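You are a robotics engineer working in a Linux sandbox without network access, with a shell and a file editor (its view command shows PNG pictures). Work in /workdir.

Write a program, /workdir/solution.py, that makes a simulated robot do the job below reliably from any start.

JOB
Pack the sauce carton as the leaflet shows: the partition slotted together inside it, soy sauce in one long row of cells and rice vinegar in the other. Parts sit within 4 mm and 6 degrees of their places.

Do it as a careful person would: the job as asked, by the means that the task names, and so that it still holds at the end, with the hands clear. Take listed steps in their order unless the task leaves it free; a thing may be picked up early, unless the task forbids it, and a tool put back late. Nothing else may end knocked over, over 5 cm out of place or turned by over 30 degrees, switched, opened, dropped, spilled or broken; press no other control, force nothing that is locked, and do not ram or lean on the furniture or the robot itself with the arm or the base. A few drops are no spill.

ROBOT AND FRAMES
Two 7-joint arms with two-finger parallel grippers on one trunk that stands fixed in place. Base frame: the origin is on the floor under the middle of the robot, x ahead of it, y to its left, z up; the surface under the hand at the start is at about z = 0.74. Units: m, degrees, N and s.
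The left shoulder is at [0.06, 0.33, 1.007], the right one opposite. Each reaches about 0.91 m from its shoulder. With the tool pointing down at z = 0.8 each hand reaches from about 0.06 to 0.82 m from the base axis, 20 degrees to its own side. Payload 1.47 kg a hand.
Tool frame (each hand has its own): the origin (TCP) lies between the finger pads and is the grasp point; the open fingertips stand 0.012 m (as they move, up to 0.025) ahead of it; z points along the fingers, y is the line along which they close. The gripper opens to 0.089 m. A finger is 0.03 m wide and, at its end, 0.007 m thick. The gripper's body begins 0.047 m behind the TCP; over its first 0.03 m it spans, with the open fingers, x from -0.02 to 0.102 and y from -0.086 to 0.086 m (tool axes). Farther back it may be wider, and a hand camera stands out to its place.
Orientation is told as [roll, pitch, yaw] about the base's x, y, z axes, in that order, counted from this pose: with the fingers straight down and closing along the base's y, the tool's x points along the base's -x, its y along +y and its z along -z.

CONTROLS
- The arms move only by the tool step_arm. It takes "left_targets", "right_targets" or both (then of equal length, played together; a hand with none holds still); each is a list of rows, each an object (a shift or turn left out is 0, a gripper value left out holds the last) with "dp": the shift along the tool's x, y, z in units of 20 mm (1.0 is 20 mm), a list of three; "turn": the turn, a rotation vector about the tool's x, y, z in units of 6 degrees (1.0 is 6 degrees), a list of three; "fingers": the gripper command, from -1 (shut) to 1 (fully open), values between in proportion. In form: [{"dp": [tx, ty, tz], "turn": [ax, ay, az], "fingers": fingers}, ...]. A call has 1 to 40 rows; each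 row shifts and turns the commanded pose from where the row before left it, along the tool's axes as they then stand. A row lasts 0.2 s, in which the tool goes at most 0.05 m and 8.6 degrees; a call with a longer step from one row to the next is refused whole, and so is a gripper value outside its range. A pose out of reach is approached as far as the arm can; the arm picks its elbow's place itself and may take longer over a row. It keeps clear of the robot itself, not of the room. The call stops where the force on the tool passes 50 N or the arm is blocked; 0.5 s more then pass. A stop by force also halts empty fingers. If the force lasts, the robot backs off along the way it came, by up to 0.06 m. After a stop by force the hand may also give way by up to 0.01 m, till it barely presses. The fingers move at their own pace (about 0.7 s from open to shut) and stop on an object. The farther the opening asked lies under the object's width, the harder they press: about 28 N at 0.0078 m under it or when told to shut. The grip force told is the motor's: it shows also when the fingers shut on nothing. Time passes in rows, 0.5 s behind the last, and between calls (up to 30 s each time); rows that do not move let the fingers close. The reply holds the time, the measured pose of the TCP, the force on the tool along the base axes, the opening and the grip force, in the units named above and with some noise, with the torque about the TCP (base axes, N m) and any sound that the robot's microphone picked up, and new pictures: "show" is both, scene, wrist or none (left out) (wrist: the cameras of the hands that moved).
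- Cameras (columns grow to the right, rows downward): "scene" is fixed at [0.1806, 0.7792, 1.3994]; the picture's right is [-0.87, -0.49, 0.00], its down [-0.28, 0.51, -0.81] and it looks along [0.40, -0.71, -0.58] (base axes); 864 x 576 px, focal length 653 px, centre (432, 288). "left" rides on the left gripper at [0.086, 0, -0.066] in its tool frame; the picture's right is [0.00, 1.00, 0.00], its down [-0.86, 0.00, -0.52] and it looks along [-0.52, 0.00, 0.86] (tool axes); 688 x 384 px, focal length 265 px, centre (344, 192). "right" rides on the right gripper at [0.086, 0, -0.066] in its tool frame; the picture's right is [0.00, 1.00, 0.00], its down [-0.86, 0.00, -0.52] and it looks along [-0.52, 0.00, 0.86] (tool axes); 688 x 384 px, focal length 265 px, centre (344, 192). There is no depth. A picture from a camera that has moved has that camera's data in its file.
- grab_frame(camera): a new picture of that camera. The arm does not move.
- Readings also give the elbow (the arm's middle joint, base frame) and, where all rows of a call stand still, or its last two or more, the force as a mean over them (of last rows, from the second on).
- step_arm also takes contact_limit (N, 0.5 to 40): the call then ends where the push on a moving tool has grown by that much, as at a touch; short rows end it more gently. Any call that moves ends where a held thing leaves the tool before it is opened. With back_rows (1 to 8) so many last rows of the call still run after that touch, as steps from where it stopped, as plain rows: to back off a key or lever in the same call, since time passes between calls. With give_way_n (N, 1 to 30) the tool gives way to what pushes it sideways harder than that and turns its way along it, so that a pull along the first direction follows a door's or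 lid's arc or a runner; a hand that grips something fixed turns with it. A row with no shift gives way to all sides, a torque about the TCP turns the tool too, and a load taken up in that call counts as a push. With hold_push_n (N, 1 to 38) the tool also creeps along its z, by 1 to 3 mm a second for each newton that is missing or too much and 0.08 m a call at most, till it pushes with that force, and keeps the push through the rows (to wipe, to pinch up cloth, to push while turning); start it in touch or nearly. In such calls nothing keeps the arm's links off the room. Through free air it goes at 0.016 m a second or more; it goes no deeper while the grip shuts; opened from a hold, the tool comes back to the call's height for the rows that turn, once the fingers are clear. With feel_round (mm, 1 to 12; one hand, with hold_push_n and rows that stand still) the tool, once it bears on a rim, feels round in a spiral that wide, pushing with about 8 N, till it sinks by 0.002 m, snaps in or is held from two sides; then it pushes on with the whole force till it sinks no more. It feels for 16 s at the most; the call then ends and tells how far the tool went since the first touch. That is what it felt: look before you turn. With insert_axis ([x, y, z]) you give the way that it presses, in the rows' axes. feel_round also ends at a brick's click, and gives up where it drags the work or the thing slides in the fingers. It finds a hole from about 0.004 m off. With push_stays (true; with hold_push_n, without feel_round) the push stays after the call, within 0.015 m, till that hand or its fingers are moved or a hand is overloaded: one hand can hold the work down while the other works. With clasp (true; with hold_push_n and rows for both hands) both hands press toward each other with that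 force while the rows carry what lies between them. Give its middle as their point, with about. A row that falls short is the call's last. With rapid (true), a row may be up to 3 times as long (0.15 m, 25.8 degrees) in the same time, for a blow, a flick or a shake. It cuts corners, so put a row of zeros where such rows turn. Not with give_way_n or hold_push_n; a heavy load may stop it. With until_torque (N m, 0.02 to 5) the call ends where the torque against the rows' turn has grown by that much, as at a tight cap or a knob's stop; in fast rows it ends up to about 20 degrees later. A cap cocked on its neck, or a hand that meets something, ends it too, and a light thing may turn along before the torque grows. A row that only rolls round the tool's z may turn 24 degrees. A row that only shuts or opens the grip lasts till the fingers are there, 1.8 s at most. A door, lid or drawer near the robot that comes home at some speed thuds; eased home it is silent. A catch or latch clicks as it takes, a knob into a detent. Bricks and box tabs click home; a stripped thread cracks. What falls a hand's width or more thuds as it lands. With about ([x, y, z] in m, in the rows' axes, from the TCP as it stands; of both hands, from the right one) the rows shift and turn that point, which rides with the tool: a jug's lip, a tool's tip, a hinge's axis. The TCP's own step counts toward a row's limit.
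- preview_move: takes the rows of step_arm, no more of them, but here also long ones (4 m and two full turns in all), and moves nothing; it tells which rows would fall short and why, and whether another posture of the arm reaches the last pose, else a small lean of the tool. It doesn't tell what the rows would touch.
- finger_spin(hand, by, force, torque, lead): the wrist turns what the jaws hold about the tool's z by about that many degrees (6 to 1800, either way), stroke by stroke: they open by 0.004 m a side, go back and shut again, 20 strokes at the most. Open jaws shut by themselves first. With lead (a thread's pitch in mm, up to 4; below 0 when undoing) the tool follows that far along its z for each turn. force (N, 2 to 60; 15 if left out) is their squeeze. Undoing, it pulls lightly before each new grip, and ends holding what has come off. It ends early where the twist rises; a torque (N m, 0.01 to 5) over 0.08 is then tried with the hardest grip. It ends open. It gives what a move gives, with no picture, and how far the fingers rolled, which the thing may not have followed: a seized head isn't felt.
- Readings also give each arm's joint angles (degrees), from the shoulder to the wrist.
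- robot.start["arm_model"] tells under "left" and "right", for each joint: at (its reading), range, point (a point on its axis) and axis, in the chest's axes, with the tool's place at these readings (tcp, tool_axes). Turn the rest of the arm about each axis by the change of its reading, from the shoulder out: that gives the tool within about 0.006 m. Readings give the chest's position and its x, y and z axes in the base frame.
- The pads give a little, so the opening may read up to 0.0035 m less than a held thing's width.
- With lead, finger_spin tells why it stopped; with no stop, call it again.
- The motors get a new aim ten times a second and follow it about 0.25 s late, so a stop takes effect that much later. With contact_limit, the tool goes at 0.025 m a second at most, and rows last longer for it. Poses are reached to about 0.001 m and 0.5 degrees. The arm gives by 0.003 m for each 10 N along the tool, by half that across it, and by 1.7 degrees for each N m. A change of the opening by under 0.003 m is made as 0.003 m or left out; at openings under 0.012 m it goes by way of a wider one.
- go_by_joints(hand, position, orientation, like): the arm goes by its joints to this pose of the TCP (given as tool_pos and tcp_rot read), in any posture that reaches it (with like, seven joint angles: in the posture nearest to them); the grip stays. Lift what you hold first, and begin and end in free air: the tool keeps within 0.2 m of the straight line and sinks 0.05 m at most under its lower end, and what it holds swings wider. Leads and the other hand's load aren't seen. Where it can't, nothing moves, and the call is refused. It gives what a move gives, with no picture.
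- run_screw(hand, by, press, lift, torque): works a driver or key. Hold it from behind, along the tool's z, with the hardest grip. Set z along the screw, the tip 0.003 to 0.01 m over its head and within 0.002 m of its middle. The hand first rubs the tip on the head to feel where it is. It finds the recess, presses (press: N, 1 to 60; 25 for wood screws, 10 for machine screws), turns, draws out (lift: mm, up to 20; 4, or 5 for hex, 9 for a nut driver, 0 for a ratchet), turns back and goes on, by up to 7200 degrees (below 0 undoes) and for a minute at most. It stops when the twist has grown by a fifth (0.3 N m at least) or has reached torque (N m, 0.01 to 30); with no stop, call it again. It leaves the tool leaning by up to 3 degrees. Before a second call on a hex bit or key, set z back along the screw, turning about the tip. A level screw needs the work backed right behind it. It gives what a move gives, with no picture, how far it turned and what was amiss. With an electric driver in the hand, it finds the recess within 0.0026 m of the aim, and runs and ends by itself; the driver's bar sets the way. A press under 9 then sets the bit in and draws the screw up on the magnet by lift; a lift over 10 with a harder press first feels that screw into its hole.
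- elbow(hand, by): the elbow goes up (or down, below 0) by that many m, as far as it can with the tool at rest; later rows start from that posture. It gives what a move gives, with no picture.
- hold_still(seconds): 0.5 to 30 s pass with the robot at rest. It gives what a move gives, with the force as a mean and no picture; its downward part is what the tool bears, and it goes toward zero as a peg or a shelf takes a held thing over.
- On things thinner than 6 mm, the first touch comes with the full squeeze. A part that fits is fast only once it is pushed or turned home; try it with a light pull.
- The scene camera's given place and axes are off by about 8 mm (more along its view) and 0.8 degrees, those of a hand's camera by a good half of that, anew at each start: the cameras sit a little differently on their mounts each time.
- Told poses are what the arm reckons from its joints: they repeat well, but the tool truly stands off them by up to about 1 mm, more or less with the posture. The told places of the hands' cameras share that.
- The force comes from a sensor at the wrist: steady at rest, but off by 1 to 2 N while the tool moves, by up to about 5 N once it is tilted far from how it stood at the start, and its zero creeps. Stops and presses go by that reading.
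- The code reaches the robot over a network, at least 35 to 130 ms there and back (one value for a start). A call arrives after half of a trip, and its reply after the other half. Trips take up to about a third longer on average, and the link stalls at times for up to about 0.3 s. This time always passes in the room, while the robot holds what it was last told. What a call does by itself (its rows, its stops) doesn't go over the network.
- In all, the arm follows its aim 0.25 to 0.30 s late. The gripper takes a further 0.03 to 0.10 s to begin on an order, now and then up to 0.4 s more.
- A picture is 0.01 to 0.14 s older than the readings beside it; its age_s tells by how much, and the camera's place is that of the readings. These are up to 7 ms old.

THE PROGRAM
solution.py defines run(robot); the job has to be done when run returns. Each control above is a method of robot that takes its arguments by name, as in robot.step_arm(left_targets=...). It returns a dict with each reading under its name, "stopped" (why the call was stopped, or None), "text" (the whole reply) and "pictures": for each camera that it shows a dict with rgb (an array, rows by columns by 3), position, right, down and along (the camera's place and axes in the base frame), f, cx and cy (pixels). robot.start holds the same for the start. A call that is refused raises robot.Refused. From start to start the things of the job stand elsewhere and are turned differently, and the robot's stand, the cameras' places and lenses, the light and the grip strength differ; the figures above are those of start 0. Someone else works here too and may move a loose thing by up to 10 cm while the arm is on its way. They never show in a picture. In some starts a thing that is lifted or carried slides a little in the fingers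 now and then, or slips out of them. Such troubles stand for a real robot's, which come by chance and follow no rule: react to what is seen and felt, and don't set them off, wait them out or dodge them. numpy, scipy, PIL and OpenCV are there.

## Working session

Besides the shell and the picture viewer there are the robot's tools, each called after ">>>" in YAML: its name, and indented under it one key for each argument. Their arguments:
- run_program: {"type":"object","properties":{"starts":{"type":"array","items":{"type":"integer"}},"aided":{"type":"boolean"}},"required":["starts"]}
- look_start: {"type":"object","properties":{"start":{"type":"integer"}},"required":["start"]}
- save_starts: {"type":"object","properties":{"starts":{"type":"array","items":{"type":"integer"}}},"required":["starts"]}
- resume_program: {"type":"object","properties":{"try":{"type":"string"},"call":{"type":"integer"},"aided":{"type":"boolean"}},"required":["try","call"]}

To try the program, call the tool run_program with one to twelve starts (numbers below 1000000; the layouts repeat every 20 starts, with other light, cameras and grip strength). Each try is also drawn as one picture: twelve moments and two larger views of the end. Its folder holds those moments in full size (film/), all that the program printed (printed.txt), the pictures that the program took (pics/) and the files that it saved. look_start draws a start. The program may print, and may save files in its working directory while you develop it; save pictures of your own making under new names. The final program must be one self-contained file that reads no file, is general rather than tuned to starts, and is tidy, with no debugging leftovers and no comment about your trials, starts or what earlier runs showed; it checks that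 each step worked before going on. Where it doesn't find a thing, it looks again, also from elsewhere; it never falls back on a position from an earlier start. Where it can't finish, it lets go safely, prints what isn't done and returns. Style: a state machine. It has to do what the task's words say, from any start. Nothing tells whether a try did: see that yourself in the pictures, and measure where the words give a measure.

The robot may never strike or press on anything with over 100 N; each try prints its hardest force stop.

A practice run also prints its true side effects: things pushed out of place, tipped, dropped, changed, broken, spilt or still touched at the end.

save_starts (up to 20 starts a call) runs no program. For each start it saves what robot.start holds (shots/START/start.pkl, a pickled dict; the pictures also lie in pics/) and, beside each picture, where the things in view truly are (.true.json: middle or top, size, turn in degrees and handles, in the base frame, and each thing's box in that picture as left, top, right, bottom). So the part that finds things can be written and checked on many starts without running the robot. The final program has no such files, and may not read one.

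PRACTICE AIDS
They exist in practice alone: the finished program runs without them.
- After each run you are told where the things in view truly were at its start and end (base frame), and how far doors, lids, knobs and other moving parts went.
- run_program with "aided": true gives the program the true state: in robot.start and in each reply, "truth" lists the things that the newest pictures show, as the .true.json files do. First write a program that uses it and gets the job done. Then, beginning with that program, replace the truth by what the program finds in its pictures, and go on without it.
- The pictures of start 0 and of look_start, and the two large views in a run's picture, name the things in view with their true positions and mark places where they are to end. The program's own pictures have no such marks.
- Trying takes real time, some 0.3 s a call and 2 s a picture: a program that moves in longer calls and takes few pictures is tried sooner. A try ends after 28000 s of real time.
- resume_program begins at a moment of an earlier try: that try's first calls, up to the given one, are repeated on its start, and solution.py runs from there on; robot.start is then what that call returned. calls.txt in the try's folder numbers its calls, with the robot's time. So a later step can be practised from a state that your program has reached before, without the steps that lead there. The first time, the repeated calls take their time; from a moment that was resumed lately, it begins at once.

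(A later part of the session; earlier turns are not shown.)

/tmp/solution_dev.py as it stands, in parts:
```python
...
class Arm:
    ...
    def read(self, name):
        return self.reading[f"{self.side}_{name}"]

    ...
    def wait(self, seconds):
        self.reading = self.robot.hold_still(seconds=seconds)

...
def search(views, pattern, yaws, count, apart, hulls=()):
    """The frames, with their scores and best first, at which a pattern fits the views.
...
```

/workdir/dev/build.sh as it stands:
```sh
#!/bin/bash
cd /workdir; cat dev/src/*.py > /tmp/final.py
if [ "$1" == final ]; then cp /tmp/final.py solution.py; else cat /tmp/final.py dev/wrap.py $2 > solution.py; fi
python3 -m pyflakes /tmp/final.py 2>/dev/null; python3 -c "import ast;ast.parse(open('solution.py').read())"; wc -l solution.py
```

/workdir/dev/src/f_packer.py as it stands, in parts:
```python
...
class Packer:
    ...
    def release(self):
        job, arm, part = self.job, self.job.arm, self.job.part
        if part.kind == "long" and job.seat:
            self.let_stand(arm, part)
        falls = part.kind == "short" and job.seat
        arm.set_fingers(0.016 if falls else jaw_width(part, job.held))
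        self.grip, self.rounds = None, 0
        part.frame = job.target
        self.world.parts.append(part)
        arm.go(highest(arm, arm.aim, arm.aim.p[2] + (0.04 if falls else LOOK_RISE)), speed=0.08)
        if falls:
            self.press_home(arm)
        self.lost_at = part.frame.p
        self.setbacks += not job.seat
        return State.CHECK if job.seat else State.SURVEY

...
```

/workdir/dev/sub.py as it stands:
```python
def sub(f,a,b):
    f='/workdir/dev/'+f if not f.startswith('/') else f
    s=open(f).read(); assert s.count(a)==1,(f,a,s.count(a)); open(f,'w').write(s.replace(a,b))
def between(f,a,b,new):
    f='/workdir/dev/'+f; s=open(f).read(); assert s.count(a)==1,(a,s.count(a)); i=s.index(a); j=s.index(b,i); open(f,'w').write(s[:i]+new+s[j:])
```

```bash
cd /workdir/dev; cat wrap.py; cat brief.sh; cat src/e_plan.py
```

```text
# ---- development wrapper (not part of the solution) ----
import pickle, time, traceback, json
KIND={'long partition strip':'long','short partition strip':'short','soy sauce bottle':'soy','rice vinegar bottle':'vinegar'}
DROP=dict(which=(),end=False)
MOVE=()
TRACE=None
def run(robot):
    log=open('log.txt','w'); shots=[]; st={'truth':robot.start.get('truth',[]),'t':0,'state':''}; seen={}
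    def P(*a): print(*a,file=log,flush=True)
    class Proxy:
        start=robot.start; Refused=robot.Refused
        def __getattr__(s,n):
            def f(**k):
                r=getattr(robot,n)(**k); st['truth']=r.get('truth',[]); st['t']=r.get('t',st['t']); st['n']=st.get('n',0)+1
                if r.get('stopped') and 'as much as was asked' not in r['stopped']: P('      stop:',r['stopped'][:150])
                if TRACE and st['state']==TRACE: P('       >',st['n'],np.round(r[pk.arm.side+'_tool_pos'],4),r[pk.arm.side+'_tcp_rot'],r[pk.arm.side+'_ft_force'],'touch' if r.get('stopped') else '')
                if 'heard' in r['text']: P('      ',[l for l in r['text'].split('\n') if 'heard' in l])
                return r
            return f
    look0=Arm.look
    def look(a):
        v=look0(a); pic=dict(a.reading['pictures'][a.side]); pic['rgb']=cv2.imencode('.png',pic['rgb'])[1]
        shots.append(dict(cam=a.side,tag=st['state'],pic=pic,truth=st['truth'],p=a.tool.p,R=a.tool.R,w=a.opening,mount=(a.mount.p,a.mount.R),t=st['t'])); return v
    Arm.look=look
    pk=Packer(Proxy())
    rng=np.random.default_rng(int(abs(robot.start['left_tool_pos'][0])*1e4+abs(robot.start['right_tool_pos'][1])*1e8+robot.start['pictures']['left']['rgb'].sum()))
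    drops=[int(rng.choice(w)) for w in DROP['which']]; send0=Arm.send
    def send(a,rows,**o):
        if st['state'].startswith('carry') and pk.grip and len(rows)>5 and not o and len(pk.world.packed()) in drops and pk.job.seat:
            drops.remove(len(pk.world.packed())); k=int(rng.integers(1,len(rows)-2)); rows=[dict(r) for r in rows[:k+3]]
            rows[k]['fingers']=2*(a.opening+0.012)/FULL_OPENING-1
            send0(a,rows); send0(a,[{'fingers':-1},{},{}]); st['dropped']=True; P('   DROP',pk.grip.part.kind,'row',k,np.round(a.tool.p,3),'call',st['n']); return 'dropped on purpose'
        return send0(a,rows,**o)
    Arm.send=send
    lows={}
    def low(k,v):
        if v<lows.get(k,(9,))[0]: lows[k]=(round(float(v),2),len(shots)-1)
    fit0=fit_outline; follow0=Grip.follow
    def fit1(views,outline,*a,**k):
        f=fit0(views,outline,*a,**k); s=st['state'].split()[0]
        if s in('pick','carry','check','release','inspect','pull_carton','straighten') and f.seen>=(12 if outline in(RIM,HOLDER_TOP) else 0):
            n='rim' if outline is RIM else 'holder' if outline is HOLDER_TOP else 'cap' if outline is CAP_TOP else 'strip'
            if s!='inspect' or n!='strip': low(s[:4]+'.'+n,f.support)
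            if n in('cap','strip') and s!='inspect': low('n.'+n,f.seen/100)
        return f
    globals()['fit_outline']=fit1
    def follow1(g,v):
        r=follow0(g,v); low('grip.'+('strip' if g.part.is_strip else g.part.kind),g.score); return r
    Grip.follow=follow1
    def tf(t): return upright(np.array(t['centre'])-t['size'][2]/2*UP,t['yaw'])
    def near(kind,p): 
        c=[t for t in st['truth'] if KIND.get(t['name'])==kind]
        return min(c,key=lambda t:np.linalg.norm(tf(t).p-p)) if c else None
    def err(part,seat):
        c=[t for t in st['truth'] if 'carton' in t['name']]; t=near(part.kind,part.frame.p)
        est=seat.frame(pk.world.carton); s='seen %s'%np.round(est.to_local(part.frame.p)[:2]*1e3,1)+(' %.1f'%wrap(part.frame.yaw-est.yaw,180) if part.is_strip else '')
        if not c or not t: return s
        C=upright(at_height(c[0]['centre'],TABLE),pk.world.carton.yaw+wrap(c[0]['yaw']-pk.world.carton.yaw,180)); f=seat.frame(C)
        return s+' TRUE %s tilt %d'%(np.round(f.to_local(tf(t).p)*1e3,1),t['tilt'])+(' yaw %d'%wrap(t['yaw']-f.yaw,180) if part.is_strip else '')
    def note(frame,score):
        bot=not pk.strips_to_go(); c=frame.to_world((0.075 if bot else 0.045)*UP); T=[t for s_ in shots[-3:] for t in s_['truth'] if ('bottle' if bot else 'partition') in t['name']]
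        t=min(T,key=lambda t:np.linalg.norm(t['centre']-c)) if T else None
        P('      fit %.2f lean %d'%(score,frame.lean),np.round(c,3),t and ('err',np.round((c-t['centre'])*1e3,1),t['tilt']),'shot',len(shots)-1)
    pk.note=note
    moves={int(rng.choice(k)):str(rng.choice(w)) for k,w in MOVE}
    def shift_belief(what):
        W=pk.world; job=plan_packing(W,pk.arms)
        if not job: return
        others=sorted([p for p in W.loose(*SAUCES) if p is not job.part],key=lambda p:gap(p.frame.p,job.part.frame.p if rng.random()<0.5 else W.carton.p))
        if what=='target' and job.part.is_strip: what='holder'
        if what=='bystander' and not others: what='target'
        for _ in range(300):
            d=rng.uniform(0.015,0.10)*heading(rng.uniform(0,360)); turn=rng.uniform(-12,12)
            if what in('target','bystander'):
                p=job.part if what=='target' else others[0]; f=upright(p.frame.p+d)
                if W.without(p).clearance(np.array([[*at_height(f.p,TABLE+0.07),0.]]))>0.035 and f.p[0]>0.28: p.frame=f; break
            else:
                old=getattr(W,what); f=upright(old.p+d,old.yaw+turn); size=CARTON if what=='carton' else HOLDER; inside=W.packed() if what=='carton' else W.loose(*STRIP_LENGTH)
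                pts=np.array([[x,y,0.022,0.] for x,y in border(*size[:2],0)])
                if replace(W.without(*inside),**{what:None}).clearance(moved_balls(f,pts))>0.006 and f.p[0]>0.3:
                    for p in inside: p.frame=f@old.inverse()@p.frame
                    setattr(W,what,f); break
        P('   MOVED',what,np.round(-d[:2],3),'packed',len(W.packed()),'call',st['n'])
    def hook(name):
        f=getattr(pk,name)
        def g():
            st['state']=name+(' '+pk.job.part.kind if pk.job and name in('pick','carry','insert','release','check') else ''); t0=time.process_time(); n0=len(shots)
            if name=='choose' and len(pk.world.packed()) in moves and not pk.needs(*NAMES): shift_belief(moves.pop(len(pk.world.packed())))
            try: r=f()
            except Exception as e:
                'on purpose' in repr(e) or P(f'  !! {name} t={st["t"]} call {st.get("n")} shot {len(shots)-1}: {e!r}',np.round(pk.arm.tool.p,3),*([np.round(pk.arm.read('joint angles'))] if 'pose' in repr(e) and ':' not in repr(e) else [])); raise
            W=pk.world; j=pk.job
            if name in('survey','examine'): P(name,'t',st['t'],'cpu %.1f'%(time.process_time()-t0),'shots',n0,len(shots)-1,'carton',W.carton and (np.round(W.carton.p[:2],3),round(W.carton.yaw)),{k:len(W.loose(k)) for k in NAMES},'packed',len(W.packed()),'lying',sum(p.fallen for p in W.parts),'twist',[round(wrap(p.frame.yaw-p.seat.frame(W.carton).yaw,180)) for p in W.packed() if p.kind=='short'],'' if W.leaflet else 'NO LEAFLET','->',r.name)
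            elif name=='choose' and r is State.GATHER:
                q=pk.rescue; p=q.way_in()[-1]; P('  rescue',q.part.kind,q.arm.side,'pinch' if q.pinch else 'corner' if q.meeting else 'top','wind %d p %d r %d'%(q.arm.wind(p),p.pitch,p.roll),'cpu %.1f'%(time.process_time()-t0),'call',st['n'])
            elif name in('seek','gather','hand_over'): P('  '+name,'->',r.name,'cpu %.1f'%(time.process_time()-t0),'shots',n0,len(shots)-1,'call',st['n'],[a.opening for a in pk.arms])
            elif name=='choose' and r is State.PICK: P(j.part.kind,np.round(j.part.frame.p[:2],3),j.seat and (j.seat.along,),j.arm.side,'pitch %d wind %d'%(round(j.pick.pitch),j.arm.wind(j.pick)),*(() if j.seat else ('\n  TO SPOT',np.round(j.target.p,3),'lean %d fallen %d'%(j.target.lean,j.part.fallen),'hold z %.3f p %d'%(j.held.inverse().p[2],np.degrees(np.arccos(-j.held.R[2,2]))),'pick p %d r %d w %d cpu %.1f'%(j.pick.pitch,j.pick.roll,j.arm.wind(j.pick),time.process_time()-t0))),'t',st['t'],'call',st['n'],'shot',len(shots))
            elif name=='carry' and pk.grip and (abs(pk.grip.slide)>0.0015 or abs(pk.grip.tilt)>0.7 or r is not State.INSERT): P('    carry slide %.1f tilt %.1f score %.2f'%(pk.grip.slide*1e3,pk.grip.tilt,getattr(pk.grip,'score',9)),r.name,'shot',len(shots)-1)
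            elif name=='insert' and r is not State.RELEASE: P('    blocked',pk.blocked,'shot',len(shots)-1,'call',st['n'])
            elif name=='release' and len(shots)-n0>3: P('    stand looks',len(shots)-n0)
            elif name=='check' and j.seat: P('    ',err(j.part,j.seat),'proud %.1f'%(pk.proud*1e3)+str(np.round(np.array(pk.heights)*1e3,1)) if j.part.kind=='short' else '','' if j.part.seat else 'NOT SEATED')
            elif name=='inspect': P('inspect',pk.faults,'shot',len(shots)-1); [P('   end',p.kind,err(p,p.seat)) for p in W.packed()]
            elif name in('recover','pull_carton','straighten','finish') or (name=='choose' and r is not State.INSPECT): P(name,'->',r.name,'t',st['t'],pk.faults)
            if st.get('dropped') and name=='examine':
                st['dropped']=False; T={}
                for s_ in shots[-14:]:
                    for t in s_['truth']: T[(t['name'],tuple(np.round(t['centre'],2)))]=t
                for t in T.values():
                    if t['tilt']>4: P('   FALLEN',t['name'],t['centre'],'yaw',t['yaw'],'tilt',t['tilt'],'call',st['n'])
                if DROP['end'] is True or DROP['end']=='fallen' and any(t['tilt']>4 for t in T.values()): return State.DONE
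            if name=='check' and DROP['end'] not in(True,False,'fallen') and not drops and len(W.packed())>=DROP['end']: return State.DONE
            return r
        setattr(pk,name,g)
    for s in State:
        if s is not State.DONE: hook(s.name.lower())
    try: pk.run()
    except Exception: P(traceback.format_exc()); print('CRASH')
    P('LOWS',json.dumps(lows))
    import resource; P('peak MB',resource.getrusage(resource.RUSAGE_SELF).ru_maxrss//1024)
    pickle.dump(shots,open('shots.pkl','wb'))
#!/bin/bash
for d in /workdir/runs/$1_*; do echo "== $(basename $d)"; grep -v -E '^(long|short|soy|vinegar) |^     seen|^   end|^LOWS|^peak|^finish|^inspect \[\]|^survey.*shots 0 7.*EXAMINE|^examine.*1, .short.: 3, .soy.: 4, .vinegar.: 4' $d/log.txt | cut -c1-${2:-170}; grep -E '^     seen' $d/log.txt | python3 -c "
import sys,re,numpy as np
m=0
for l in sys.stdin:
    r=re.search(r'TRUE \[(.*?)\]',l)
    if r: m=max(m,np.linalg.norm([float(x) for x in r.group(1).split()]))
print('   max err %.1f'%m)"; done
# ----------------------------------------------------------------------------------
# Planning
# ----------------------------------------------------------------------------------
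PARTITION_TOP = TABLE + CARD + STRIP_HEIGHT
WINDS = (180, 150, 210, 120, 240, 90, 270, 60, 300)
LOOK_RISE = 0.07        # the hand looks at a part from this high over its grasp
LIFT = 0.05
SLIDE_ROOM = 0.02       # kept free under a carried part, where the arm's reach allows


def highest(arm, pose, z):
    """The pose raised to z, or as near to that as the arm reaches."""
    while z > pose.p[2] and arm.slack(pose.at_height(z)) < 0:
        z -= 0.005
    return pose.at_height(max(z, pose.p[2]))


def same_pose(a, b):
    return np.linalg.norm(a.p - b.p) < 1e-5 and a.turn_to(b) < 1e-3


def route(world, arm, start, goal, balls, room=0.0):
    """A path from start to goal (up, across, down) that is in reach and keeps the balls,
    given in the tool frame, clear of everything; None if there is none. It goes round
    things rather than over them."""
    wanted = min(0.014, *(world.clearance(moved_balls(pose.frame, balls)) - 0.001 for pose in (start, goal)))
    middle = start.toward(goal, 0.5)
    inward = unit(at_height(arm.shoulder - middle.p, 0))
    across = np.cross(UP, unit(at_height(goal.p - start.p, 0)))

    def path_at(z, detour):
        via = [] if detour is None else [middle.shifted(detour).at_height(z)]
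        path = [start, highest(arm, start, z), *via, highest(arm, goal, z)]
        path = [start] + [b for a, b in zip(path, path[1:]) if not same_pose(a, b) and not same_pose(b, goal)] + [goal]
        in_reach = all(arm.slack(pose) >= min(0.0, arm.slack(start)) for pose in waypoints(path, 0.04, 15.0))
        return path[1:] if in_reach and world.clearance_along(path, balls) >= wanted else None

    detours = [None] + [size * side * across for size in (0.04, 0.08, 0.12, 0.16) for side in (1, -1)] + [0.15 * inward]
    for rise, detour in itertools.product((0, 0.02, 0.045, 0.075, 0.11, 0.15, 0.2), detours):
        z = max(start.p[2], goal.p[2]) + rise
        path = path_at(z, detour)
        if path:
            return (room and path_at(z + room, detour)) or path
    return None


def viewpoint(world, arm, target, wind, pitch, distance):
    """A pose from which the hand's camera sees the target, or None."""
    hand = Pose(ORIGIN, arm.yaw_for(target, wind), pitch)
    camera = hand.frame @ arm.mount
    pose = hand.shifted(target - camera.to_world(distance * unit(np.array([0, -0.15, 1]))))
    for back in (0, 0.04, 0.08, 0.12, 0.16):
        nearer = pose.shifted(back * unit(at_height(arm.shoulder - pose.p, 0)))
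        if arm.slack(nearer) > 0.005 and world.clearance(moved_balls(nearer.frame, gripper_balls(FULL_OPENING))) > 0.03:
            return nearer
    return None


def facing(arm, strip, wind):
    """The way (wind, pitch, distance) to look at a strip that shows the most of its face."""
    def squareness(pitch):
        camera = Pose(ORIGIN, arm.yaw_for(strip.p, wind), pitch).frame @ arm.mount
        return abs(camera.R[:, 2] @ strip.R[:, 1])
    return wind, max((-12, 15), key=squareness), 0.23


def holds(part):
    """The ways to hold a part, best first: its frame in the tool frame. A bottle that has
    fallen can also be taken by its body, aslant, so that a turn of the wrist stands it up."""
    height = STRIP_HEIGHT - 0.008 if part.is_strip else BOTTLE_HEIGHT - 0.010
    hands = [Pose(height * UP, 0, pitch) for pitch in (0, 15, 25, 33, 40) if part.frame.lean < 45]
    hands += [Pose(np.array([0.007 * np.sign(pitch), 0, z]), 0, pitch) for z in (0.060, 0.042, 0.024)
              for pitch in (60, -50, 50, -60, 70, 90, -90, 110, -110) if part.fallen]
    return [hand.frame.inverse() for hand in hands]


def hand_poses(arm, part, held, frame):
    """The poses of a hand that holds the part so, when the part is at the frame."""
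    if part.is_strip:
        turns = (0, 180)
    elif frame.lean > 20:
        turns = (0, 180, 20, 160, -20, 200)
    else:
        turns = [arm.yaw_for(frame.p, wind) + 90 - bearing(frame.R @ held.R[1]) for wind in WINDS]
    tools = [frame @ upright(ORIGIN, turn) @ held.inverse() for turn in turns]
    poses = [arm.unwound(pose_of(tool, 0)) for tool in tools if tool.R[2, 2] < -0.3]
    return sorted(poses, key=lambda pose: (round(abs(pose.roll) / 20), round(abs(arm.wind(pose) - 180), -1)))


def grip_width(part, held):
    return CARD if part.is_strip else 2 * np.interp(held.inverse().p[2], *BOTTLE_PROFILE.T)


def jaw_width(part, held):
    """The opening with which the fingers come to a part and leave it."""
    return grip_width(part, held) + (0.030 if part.is_strip else 0.020)


def is_holding(arm, width):
    """Whether the fingers have shut on something of about this width."""
    return arm.read("grasp_force") > 10 and abs(arm.opening - width) < min(0.005, 0.6 * width)


def is_free(world, arm, pose, rise, opening, margin):
    """Whether the hand can come down to this pose from `rise` above it."""
    above = pose.shifted(rise * UP)
    return (min(arm.slack(pose), arm.slack(above)) >= 0.004
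            and world.clearance_along([above, pose], gripper_balls(opening)) >= margin)


def hover_rise(part, seat):
    """How far over its place a part is held before it goes down."""
    if not seat:
        return LIFT
    return 0.016 + (CARTON[2] - CARD if part.kind == "long" else STRIP_HEIGHT)


def placings(world, arm, part, held, target, seat):
    """The hand's poses that put the part at the target, of those it can come down to."""
    falls = 0.038 if part.kind == "short" and seat else 0.0
    opening = 0.016 if falls else jaw_width(part, held)
    return [pose for pose in hand_poses(arm, part, held, target)
            if is_free(world, arm, pose.shifted(falls * UP), hover_rise(part, seat) - falls, opening, 0.002)]


def laden_balls(part, held):
    return np.vstack([gripper_balls(jaw_width(part, held) - 0.02), moved_balls(held, part.balls())])


@dataclass
class Carry:
    """A way to take a part to its seat, or, without a seat, to a spot outside the carton."""
    arm: Arm
    part: Part
    held: Frame
    pick: Pose
    target: Frame
    seat: Seat = None


def carries(world, arms, part, places):
    """For each of the places (seats, or frames outside the carton) that one grasp can take
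    the part to, the best way to do it."""
    grasps = [(arm, held, [pose for pose in hand_poses(arm, part, held, part.frame)
                           if is_free(world, arm, pose, LOOK_RISE, jaw_width(part, held), margin)])
              for margin, arm, held in itertools.product((0.008, 0.002), arms, holds(part))]
    world = world.without(part)

    def ways(target, seat):
        for arm, held, picks in grasps:
            poses = placings(world, arm, part, held, target, seat) if picks else []
            for pick, place in itertools.product(picks[:2], poses[:2]):
                hover = place.shifted(hover_rise(part, seat) * UP)
                if route(world, arm, pick.shifted(LIFT * UP), hover, laden_balls(part, held)):
                    yield Carry(arm, part, held, pick, target, seat)

    for place in places:
        yield from itertools.islice(ways(place.frame(world.carton), place) if place in SEATS else ways(place, None), 1)


def free_spots(world, near):
    """Frames at which a bottle could be stood on the table, nearest to a point first."""
    spots = [spot for spot in world.bare if world.clearance(np.array([[*at_height(spot, TABLE + 0.07), 0.0]])) > 0.069
             and world.clearance(np.array([[*at_height(spot, TABLE + 0.14), 0.0]])) > 0.08
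             and box_distance(spot[None], world.carton, CARTON)[0] > 0.06]
    return [upright(spot) for spot in sorted(spots, key=lambda spot: gap(spot, near))]


def plan_packing(world, arms):
    """The next carry that the leaflet's order allows. A bottle that has fallen, or that no
    single grasp takes to a seat, goes to a free spot first."""
    kind = world.open_seats()[0].kind
    seats = [seat for seat in world.open_seats() if seat.kind == kind]
    parts = sorted((part for part in world.loose(kind) if not part.fallen), key=lambda part: gap(part.frame.p, world.carton.p))
    fallen = sorted((part for part in world.loose(*SAUCES) if part.fallen), key=lambda part: -part.middle[2])
    if kind in SAUCES:
        arms = arms[::-1]
        seats.sort(key=lambda seat: -gap(seat.frame(world.carton).p, arms[0].shoulder))

    def stand(world, part, spots):
        rest = world.without(part)
        return (carry for carry in carries(world, arms, part, spots[:60:2])
                if part.kind != kind or any(carries(rest, arms, Part(kind, carry.target), seats)))

    def stand_near(world, part, point):
        return stand(world, part, free_spots(world.without(part), point))

    def lay_in_the_open(part):
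        rest = world.without(part)
        beds = [Frame(spot.p + BOTTLE_RADIUS * UP - BOTTLE_HEIGHT / 2 * heading(yaw), turned(yaw, 90))
                for spot in free_spots(rest, part.middle)[:120:4] for yaw in range(0, 360, 60)]
        beds = [bed for bed in beds if rest.clearance(moved_balls(bed, part.balls()) + [0, 0, 0.025, 0]) > 0.024]
        return (carry for carry in carries(world, arms, part, beds[:40])
                if any(stand_near(rest, Part(part.kind, carry.target, fallen=True), carry.target.p)))

    def make_room(part):
        for other in sorted(world.loose(*SAUCES), key=lambda other: gap(other.middle, part.middle)):
            if not other.fallen and gap(other.middle, part.middle) < 0.16:
                yield from stand(world, other, [spot for spot in free_spots(world, other.frame.p) if gap(spot.p, part.middle) > 0.22])

    plans = itertools.chain((stand_near(world, part, part.middle) for part in fallen),
                            (lay_in_the_open(part) for part in fallen),
                            (carries(world, arms, part, seats) for part in parts),
                            (stand_near(world, part, (part.frame.p + world.carton.p) / 2) for part in parts if not part.is_strip),
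                            (make_room(part) for part in fallen))
    return next(itertools.chain.from_iterable(plans), None)


def seats_in_reach(world, arms, carton, spare):
    """Whether every part could be held over its seat, with the carton at this frame."""
    def in_reach(seat):
        part = Part(seat.kind, seat.frame(carton))
        return any(arm.slack(pose.shifted(hover_rise(part, seat) * UP)) >= spare
                   for arm in ([min(arms, key=lambda arm: gap(arm.shoulder, world.holder.p))] if part.is_strip else arms)
                   for held in holds(part)[:4] for pose in hand_poses(arm, part, held, part.frame))
    return all(in_reach(seat) for seat in world.open_seats())


def plan_pull(world, arms):
    """The shortest slide of the carton that brings all seats within reach, as an arm,
    its pose behind the leading wall and its shift; None if there is none."""
    others = replace(world, carton=None)
    rim = np.array([[x, y, z, 0.0] for x, y in border(*CARTON[:2], 0)[::3] for z in (0.02, 0.06)])
    for distance, turn in itertools.product(np.arange(0.02, 0.15, 0.01), (0, 90, 180, 270)):
        way = heading(world.carton.yaw + turn)
        swept = [Frame(world.carton.p + share * distance * way, world.carton.R) for share in (0.25, 0.5, 0.75, 1)]
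        if not seats_in_reach(world, arms, swept[-1], 0.015) or min(others.clearance(moved_balls(frame, rim)) for frame in swept) < 0.006:
            continue
        point = at_height(world.carton.p + (CARTON[turn // 90 % 2] / 2 - 0.022) * way, TABLE + CARTON[2] + 0.005)
        for arm, side in itertools.product(arms, (90, -90)):
            pose, shift = arm.unwound(Pose(point, bearing(way) + side)), (distance + 0.008) * way
            if is_free(world, arm, pose, LIFT, 0.0, 0.002) and is_free(others, arm, pose.shifted(shift), LIFT, 0.0, 0.005):
                return arm, pose, shift
    return None


def plan_straightening(world, arms):
    """A push with the edge of the shut fingers, from an empty cell, that turns a crooked
    short strip back; as an arm, its pose and its shift. None if there is none to make."""
    for part in (part for part in world.packed() if part.kind == "short"):
        place = part.seat.frame(world.carton)
        twist = wrap(part.frame.yaw - place.yaw, 180)
        for end, arm, turn in itertools.product((0.036, -0.036), arms, (90, -90)) if abs(twist) > 4 else ():
            side = np.sign(twist * end)
            point = place.to_world([end, side * (CARD + FINGER_WIDTH) / 2, STRIP_HEIGHT - 0.012 + fingertip(0.0)])
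            shift = -side * (0.006 + 0.045 * np.sin(np.radians(abs(twist)))) * place.R[:, 1]
            pose = arm.unwound(Pose(point - shift, place.yaw + turn))
            if is_free(world, arm, pose, LOOK_RISE, 0.0, 0.001) and is_free(world.without(part), arm, pose.shifted(shift), 0.0, 0.0, 0.001):
                return arm, pose, shift
    return None
```

```bash
cd /workdir; wc -l solution.py; tail -40 solution.py; ls runs | tail -8; sed -n 396,410p runs/041_start228/calls.txt | cut -c1-260; sed -n 286,296p runs/041_start231/calls.txt | cut -c1-260
```

```text
11 solution.py
import numpy as np, cv2
def run(robot):
    r=robot.start; ims=[]
    def show(tag,r,pic=True):
        T=[(t['centre'],t['tilt']) for t in r.get('truth',[]) if 'vinegar' in t['name'] and np.hypot(*(np.array(t['centre'])-r['right_tool_pos'])[:2])<0.02]
        T+=[(t['yaw'],t['tilt']) for t in r.get('truth',[]) if 'short' in t['name']]
        print(tag,r['right_tool_pos'],r['right_tcp_rot'],r['right_ft_force'],r['right_width'],T,(r.get('stopped') or '')[:20])
    print(r['text'][:600])
    r=robot.step_arm(right_targets=[{}],show='wrist'); show('there',r)
    r=robot.step_arm(right_targets=[{'fingers':0.05}],show='wrist'); show('open',r)
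    r=robot.step_arm(right_targets=[{},{},{}],show='wrist'); show('wait',r)
041_start235
041_start237
041_start238
041_start239
041_start240
042_start228
043_start228
044_start228
396 682.8 s step_arm
397 683.6 s step_arm
398 686.9 s step_arm
399 688.3 s step_arm
400 689.1 s step_arm
401 690.1 s step_arm
402 690.9 s step_arm
403 696.5 s step_arm
404 697.5 s step_arm
405 699.0 s step_arm
406 699.9 s step_arm
407 702.5 s step_arm
408 703.3 s step_arm
409 704.4 s step_arm
410 705.1 s step_arm
286 492.6 s step_arm
287 496.3 s step_arm
288 497.7 s step_arm
289 498.5 s step_arm
290 499.5 s step_arm
291 500.3 s step_arm
292 505.9 s step_arm
293 507.1 s step_arm
294 508.7 s step_arm
295 509.6 s step_arm
296 511.4 s step_arm
```

```bash
cd /workdir; for r in 042 043 044; do echo == $r; head -c 1800 runs/${r}_start228/printed.txt; done; ls runs/044_start228 runs/044_start228/pics; grep -n -B3 -A6 "NOT SEATED" runs/041_start231/log.txt runs/041_start228/log.txt | cut -c1-200
```

```text
== 042
hover [0.5331, -0.157, 1.0103] [-0.2, 0.2, -160.3] [0.0, 1.3, -1.6] 0.0261 [([0.533, -0.157, 0.932], 0)] 
down [0.5329, -0.157, 0.9956] [-0.2, 0.2, -160.3] [-0.3, 0.6, -1.5] 0.0261 [([0.533, -0.157, 0.918], 0)] 
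down [0.5332, -0.157, 0.9819] [-0.2, 0.2, -160.3] [-0.3, 0.4, -1.4] 0.0261 [([0.533, -0.157, 0.904], 0)] 
down [0.533, -0.1571, 0.9683] [-0.2, 0.2, -160.3] [0.4, 0.5, -1.5] 0.0261 [([0.533, -0.157, 0.891], 0)] 
down [0.5328, -0.1565, 0.9543] [-0.2, 0.2, -160.3] [0.2, 0.7, -1.4] 0.0261 [([0.533, -0.156, 0.876], 0)] 
down [0.5322, -0.1569, 0.9399] [-0.2, 0.1, -160.3] [0.0, 0.7, -1.6] 0.0261 [([0.532, -0.157, 0.862], 0)] 
down [0.5327, -0.1566, 0.9258] [-0.2, 0.2, -160.3] [-0.1, 0.7, -1.4] 0.0261 [([0.533, -0.156, 0.848], 0)] 
down [0.5331, -0.1566, 0.9121] [-0.2, 0.2, -160.3] [0.4, 0.2, -1.5] 0.0261 [([0.533, -0.156, 0.834], 0)] 
down [0.5324, -0.1566, 0.8977] [-0.2, 0.2, -160.3] [-0.1, 0.5, -1.0] 0.0261 [([0.532, -0.156, 0.82], 0)] 
down [0.5329, -0.1564, 0.8968] [-0.1, 0.2, -160.3] [0.1, 0.8, 0.2] 0.0261 [([0.533, -0.156, 0.819], 0)] stopped in row 1 (ri
open [0.5329, -0.1564, 0.8968] [-0.1, 0.2, -160.3] [0.1, 0.6, 0.6] 0.0465 [([0.533, -0.156, 0.819], 0)] 
wait [0.5329, -0.1564, 0.8967] [-0.1, 0.2, -160.3] [0.1, 0.7, 0.7] 0.0465 [([0.533, -0.156, 0.819], 0)] 
== 043
t: 696.5
left_tool_pos: [0.3005, 0.4995, 1.1005]
left_tcp_rot: [-0.2, 0.1, -144.9]
left_ft_force: [0.3, -1.0, 0.0]
left_moment: [0.14, 0.06, 0.0]
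left_width: 0.0885
left_grasp_force: 0.1
left_joint angles: [-12.0, -37.0, -15.3, 126.1, -9.3, 89.9, 10.8]
left_elbow: [-0.0759, 0.3153, 1.2708]
right_tool_pos: [0.5347, -0.1559, 0.8968]
right_tcp_rot: [-0.1, -0.3, -159.8]
right_ft_force: [0.2, 0.5, -0.2]
right_moment: [-0.12, -0.04, 0.03]
right_width: 0.0261
right_grasp_force: 28.2
right_joint angles: [9.1, 11.5, 11.6, 115.0, -2.7, 54.1, 1.9]
right_elbow: [0.1661, -0.3021, 1.284]
right joints allow 
there [0.5335, -0.1564, 0.8968] [-0.1, -0.2, -159.8] [0.2, 0.8, 0.1] 0.0261 [([0.533, -0.156, 0.819], 0), (12.0, 0), (-167.0, 0), (-167.0, 0)] 
open [0.5335, -0.1564, 0.8969] [-0.1, -0.2, -159.8] [-0.1, 0.7, 0.1] 0.0465 [([0.532, -0.156, 0.819], 0), (12.0, 0), (-167.0, 0), (-167.0, 0)] 
wait [0.5335, -0.1564, 0.8968] [-0.1, -0.2, -159.8] [-0.2, 0.7, 0.1] 0.0465 [([0.532, -0.156, 0.819], 0), (12.0, 0), (-167.0, 0), (-167.0, 0)] 
== 044
t: 697.5
left_tool_pos: [0.3005, 0.4995, 1.1005]
left_tcp_rot: [-0.2, 0.1, -144.9]
left_ft_force: [0.3, -1.0, 0.0]
left_mean force: [0.35, -0.98, -0.03]
left_moment: [0.15, 0.06, 0.0]
left_width: 0.0885
left_grasp_force: 0.2
left_joint angles: [-12.0, -37.0, -15.3, 126.1, -9.3, 89.9, 10.8]
left_elbow: [-0.0759, 0.315, 1.2711]
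right_tool_pos: [0.5335, -0.1564, 0.8966]
right_tcp_rot: [-0.1, -0.3, -159.8]
right_ft_force: [0.1, 0.7, 0.0]
right_mean force: [0.23, 0.6, 0.04]
right_moment: [-0.12, -0.01, 0.02]
right_width: 0.0465
right_grasp_force: 0.0
right_joint angles: [9.0, 11.3, 11.6, 115.2, -2.
there [0.5335, -0.1563, 0.8966] [-0.1, -0.3, -159.8] [0.1, 0.8, 0.0] 0.0465 [([0.532, -0.153, 0.819], 0), (12.0, 0), (-172.0, 0), (-167.0, 0)] 
open [0.5335, -0.1563, 0.8966] [-0.1, -0.3, -159.8] [0.1, 0.7, 0.1] 0.0465 [([0.532, -0.153, 0.819], 0), (12.0, 0), (-172.0, 0), (-167.0, 0)] 
wait [0.5335, -0.1563, 0.8966] [-0.1, -0.3, -159.8] [0.2, 0.7, 0.2] 0.0465 [([0.532, -0.153, 0.819], 0), (12.0, 0), (-172.0, 0), (-167.0, 0)] 
runs/044_start228:
calls.txt
film
film.png
pics
printed.txt
solution.py

runs/044_start228/pics:
455_right.json
455_right.png
456_right.json
456_right.png
457_right.json
457_right.png
runs/041_start231/log.txt-27-     seen [ 0.8 -0.5]  
runs/041_start231/log.txt-28-vinegar [ 0.602 -0.458] (0.5,) right pitch 0 wind 179 t 480.0 call 277 shot 79
runs/041_start231/log.txt-29-    carry slide 13.4 tilt 0.0 score 0.82 INSERT shot 82
runs/041_start231/log.txt:30:     seen [-2.3  4. ]  NOT SEATED
runs/041_start231/log.txt-31-vinegar [ 0.498 -0.051] (0.5,) right pitch 0 wind 149 t 509.6 call 295 shot 84
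runs/041_start231/log.txt-32-     seen [ 1.2 -0.6]  
runs/041_start231/log.txt-33-vinegar [ 0.444 -0.524] (-0.5,) right pitch 0 wind 180 t 536.2 call 313 shot 89
runs/041_start231/log.txt-34-     seen [-0.5  0.3]  
runs/041_start231/log.txt-35-vinegar [ 0.815 -0.411] (-1.5,) right pitch 25 wind 180 t 566.9 call 331 shot 94
runs/041_start231/log.txt-36-      stop: stopped in row 12 (right hand): the held thing left the tool; the commanded pose is now the measured one
--
runs/041_start228/log.txt-34-     seen [0.  1.2]  
runs/041_start228/log.txt-35-vinegar [ 0.646 -0.495] (1.5,) right pitch 0 wind 180 t 670.6 call 388 shot 110
runs/041_start228/log.txt-36-    carry slide 14.7 tilt 0.0 score 0.76 INSERT shot 113
runs/041_start228/log.txt:37:     seen [-4.3  0.8]  NOT SEATED
runs/041_start228/log.txt-38-vinegar [ 0.532 -0.153] (1.5,) right pitch 0 wind 239 t 699.9 call 406 shot 115
runs/041_start228/log.txt-39-     seen [-1.5  1. ]  
runs/041_start228/log.txt-40-inspect ['a short strip is not seen in its place'] shot 122
runs/041_start228/log.txt-41-   end long seen [0.  0.4] -0.1
runs/041_start228/log.txt-42-   end short seen [-0. -0.] -1.2
runs/041_start228/log.txt-43-   end short seen [ 0.  -0.4] -0.1
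```

```bash
cd /workdir; cat > solution.py <<'EOF'
import numpy as np
def run(robot):
    def show(tag,r):
        T=[(t['centre'],t['tilt']) for t in r.get('truth',[]) if 'vinegar' in t['name'] and np.hypot(*(np.array(t['centre'])-r['right_tool_pos'])[:2])<0.02]
        T+=[(t['yaw'],t['tilt']) for t in r.get('truth',[]) if 'short' in t['name']]
        print(tag,r['right_tool_pos'],r['right_tcp_rot'],r['right_ft_force'],r['right_width'],T)
    show('start',robot.start)
    r=robot.hold_still(seconds=0.8); show('still',r)
    r=robot.step_arm(right_targets=[{'fingers':0.05}],show='wrist'); show('open',r)
    r=robot.step_arm(right_targets=[{},{},{}],show='wrist'); show('wait',r)
EOF
```

```text
(no output)
```

>>> resume_program:
  try: "041_start231"
  call: 292
  aided: true

```text
start 231: the program ran to its end; ended at 510 s after 3 calls; force stops 0; side effects: none; picture: runs/045_start231/film.png
truly, at the start (base frame, m): open sauce carton middle [0.476, -0.026, 0.773], turned 177.0 degrees; long partition strip middle [0.58, 0.234, 0.795], turned -63.0 degrees; short partition strip middle [0.552, 0.155, 0.795], turned -63.0 degrees; short partition strip middle [0.612, 0.315, 0.795], turned -63.0 degrees; short partition strip middle [0.451, 0.234, 0.795], turned -63.0 degrees; soy sauce bottle middle [0.406, -0.332, 0.815], turned -99.0 degrees; soy sauce bottle middle [0.515, -0.405, 0.815], turned -14.0 degrees; soy sauce bottle middle [0.611, -0.335, 0.815], turned 114.0 degrees; soy sauce bottle middle [0.64, -0.106, 0.815], turned 178.0 degrees; rice vinegar bottle middle [0.445, -0.524, 0.815], turned -21.0 degrees; rice vinegar bottle middle [0.816, -0.41, 0.815], turned -142.0 degrees; rice vinegar bottle middle [0.536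, -0.177, 0.815], turned -46.0 degrees; rice vinegar bottle middle [0.603, -0.457, 0.815], turned 84.0 degrees; strip holder middle [0.557, 0.223, 0.753], turned -63.0 degrees
truly, at the end (base frame, m): open sauce carton middle [0.473, -0.025, 0.773], turned 178.0 degrees; long partition strip middle [0.474, -0.025, 0.789], turned -2.0 degrees; short partition strip middle [0.473, -0.025, 0.789], turned -92.0 degrees; short partition strip middle [0.417, -0.023, 0.789], turned -93.0 degrees; short partition strip middle [0.529, -0.028, 0.789], turned -92.0 degrees; soy sauce bottle middle [0.501, 0.002, 0.819], turned -62.0 degrees; soy sauce bottle middle [0.389, 0.007, 0.819], turned 40.0 degrees; soy sauce bottle middle [0.445, 0.004, 0.819], turned 156.0 degrees; soy sauce bottle middle [0.559, 0.0, 0.819], turned -173.0 degrees; rice vinegar bottle middle [0.445, -0.524, 0.815], turned -21.0 degrees; rice vinegar bottle middle [0.816, -0.41, 0.815], turned -142.0 degrees; rice vinegar bottle middle [0.557, -0.057, 0.819], turned -35.0 degrees; rice vinegar bottle middle [0.5, -0.053, 0.819], turned 131.0 degrees; strip holder middle [0.558, 0.223, 0.753], turned -63.0 degrees; leaflet middle [0.869, -0.133, 0.873], turned -97.0 degrees
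start [0.5017, -0.0541, 0.8967] [0.2, -0.2, -148.1] [-0.5, -0.5, -1.6] 0.0261 [([0.501, -0.054, 0.819], 0), (-92.0, 1), (-93.0, 0), (-92.0, 0)]
still [0.5011, -0.0533, 0.8966] [0.2, -0.1, -148.1] [-0.3, -0.5, -1.2] 0.0261 [([0.5, -0.053, 0.819], 0), (-92.0, 1), (-93.0, 0), (-92.0, 0)]
open [0.5012, -0.0534, 0.8967] [0.0, -0.2, -148.0] [-0.3, -0.4, 0.0] 0.0465 [([0.5, -0.053, 0.819], 0), (-92.0, 1), (-93.0, 0), (-92.0, 0)]
wait [0.5012, -0.0534, 0.8966] [0.0, -0.2, -148.0] [-0.4, -0.4, 0.2] 0.0465 [([0.5, -0.053, 0.819], 0), (-92.0, 1), (-93.0, 0), (-92.0, 0)]
```

```bash
cd /workdir/dev; python3 - <<'EOF'
exec(open('/workdir/dev/sub.py').read())
sub('src/f_packer.py','''        job, arm, part = self.job, self.job.arm, self.job.part
        if part.kind == "long" and job.seat:
''','''        job, arm, part = self.job, self.job.arm, self.job.part
        arm.wait(0.8)       # the hand still sways after the touch, and would fling the part aside
        if part.kind == "long" and job.seat:
''')
EOF
./build.sh; cd /workdir; grep -H "end short" runs/0[2-4]*/log.txt | python3 -c "
import sys,re,collections
c=collections.Counter();t=collections.Counter()
for l in sys.stdin:
    m=re.search(r'\] (-?[\d.]+)',l); c[round(abs(float(m.group(1))))]+=1
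    m=re.search(r'yaw (-?\d+)',l)
    if m: t[abs(int(m.group(1)))]+=1
print(sorted(c.items())); print(sorted(t.items()))"
```

```text
2490 solution.py
[(0, 134), (1, 37), (2, 10), (3, 1), (4, 1)]
[(0, 76), (1, 28), (2, 10), (3, 3)]
```

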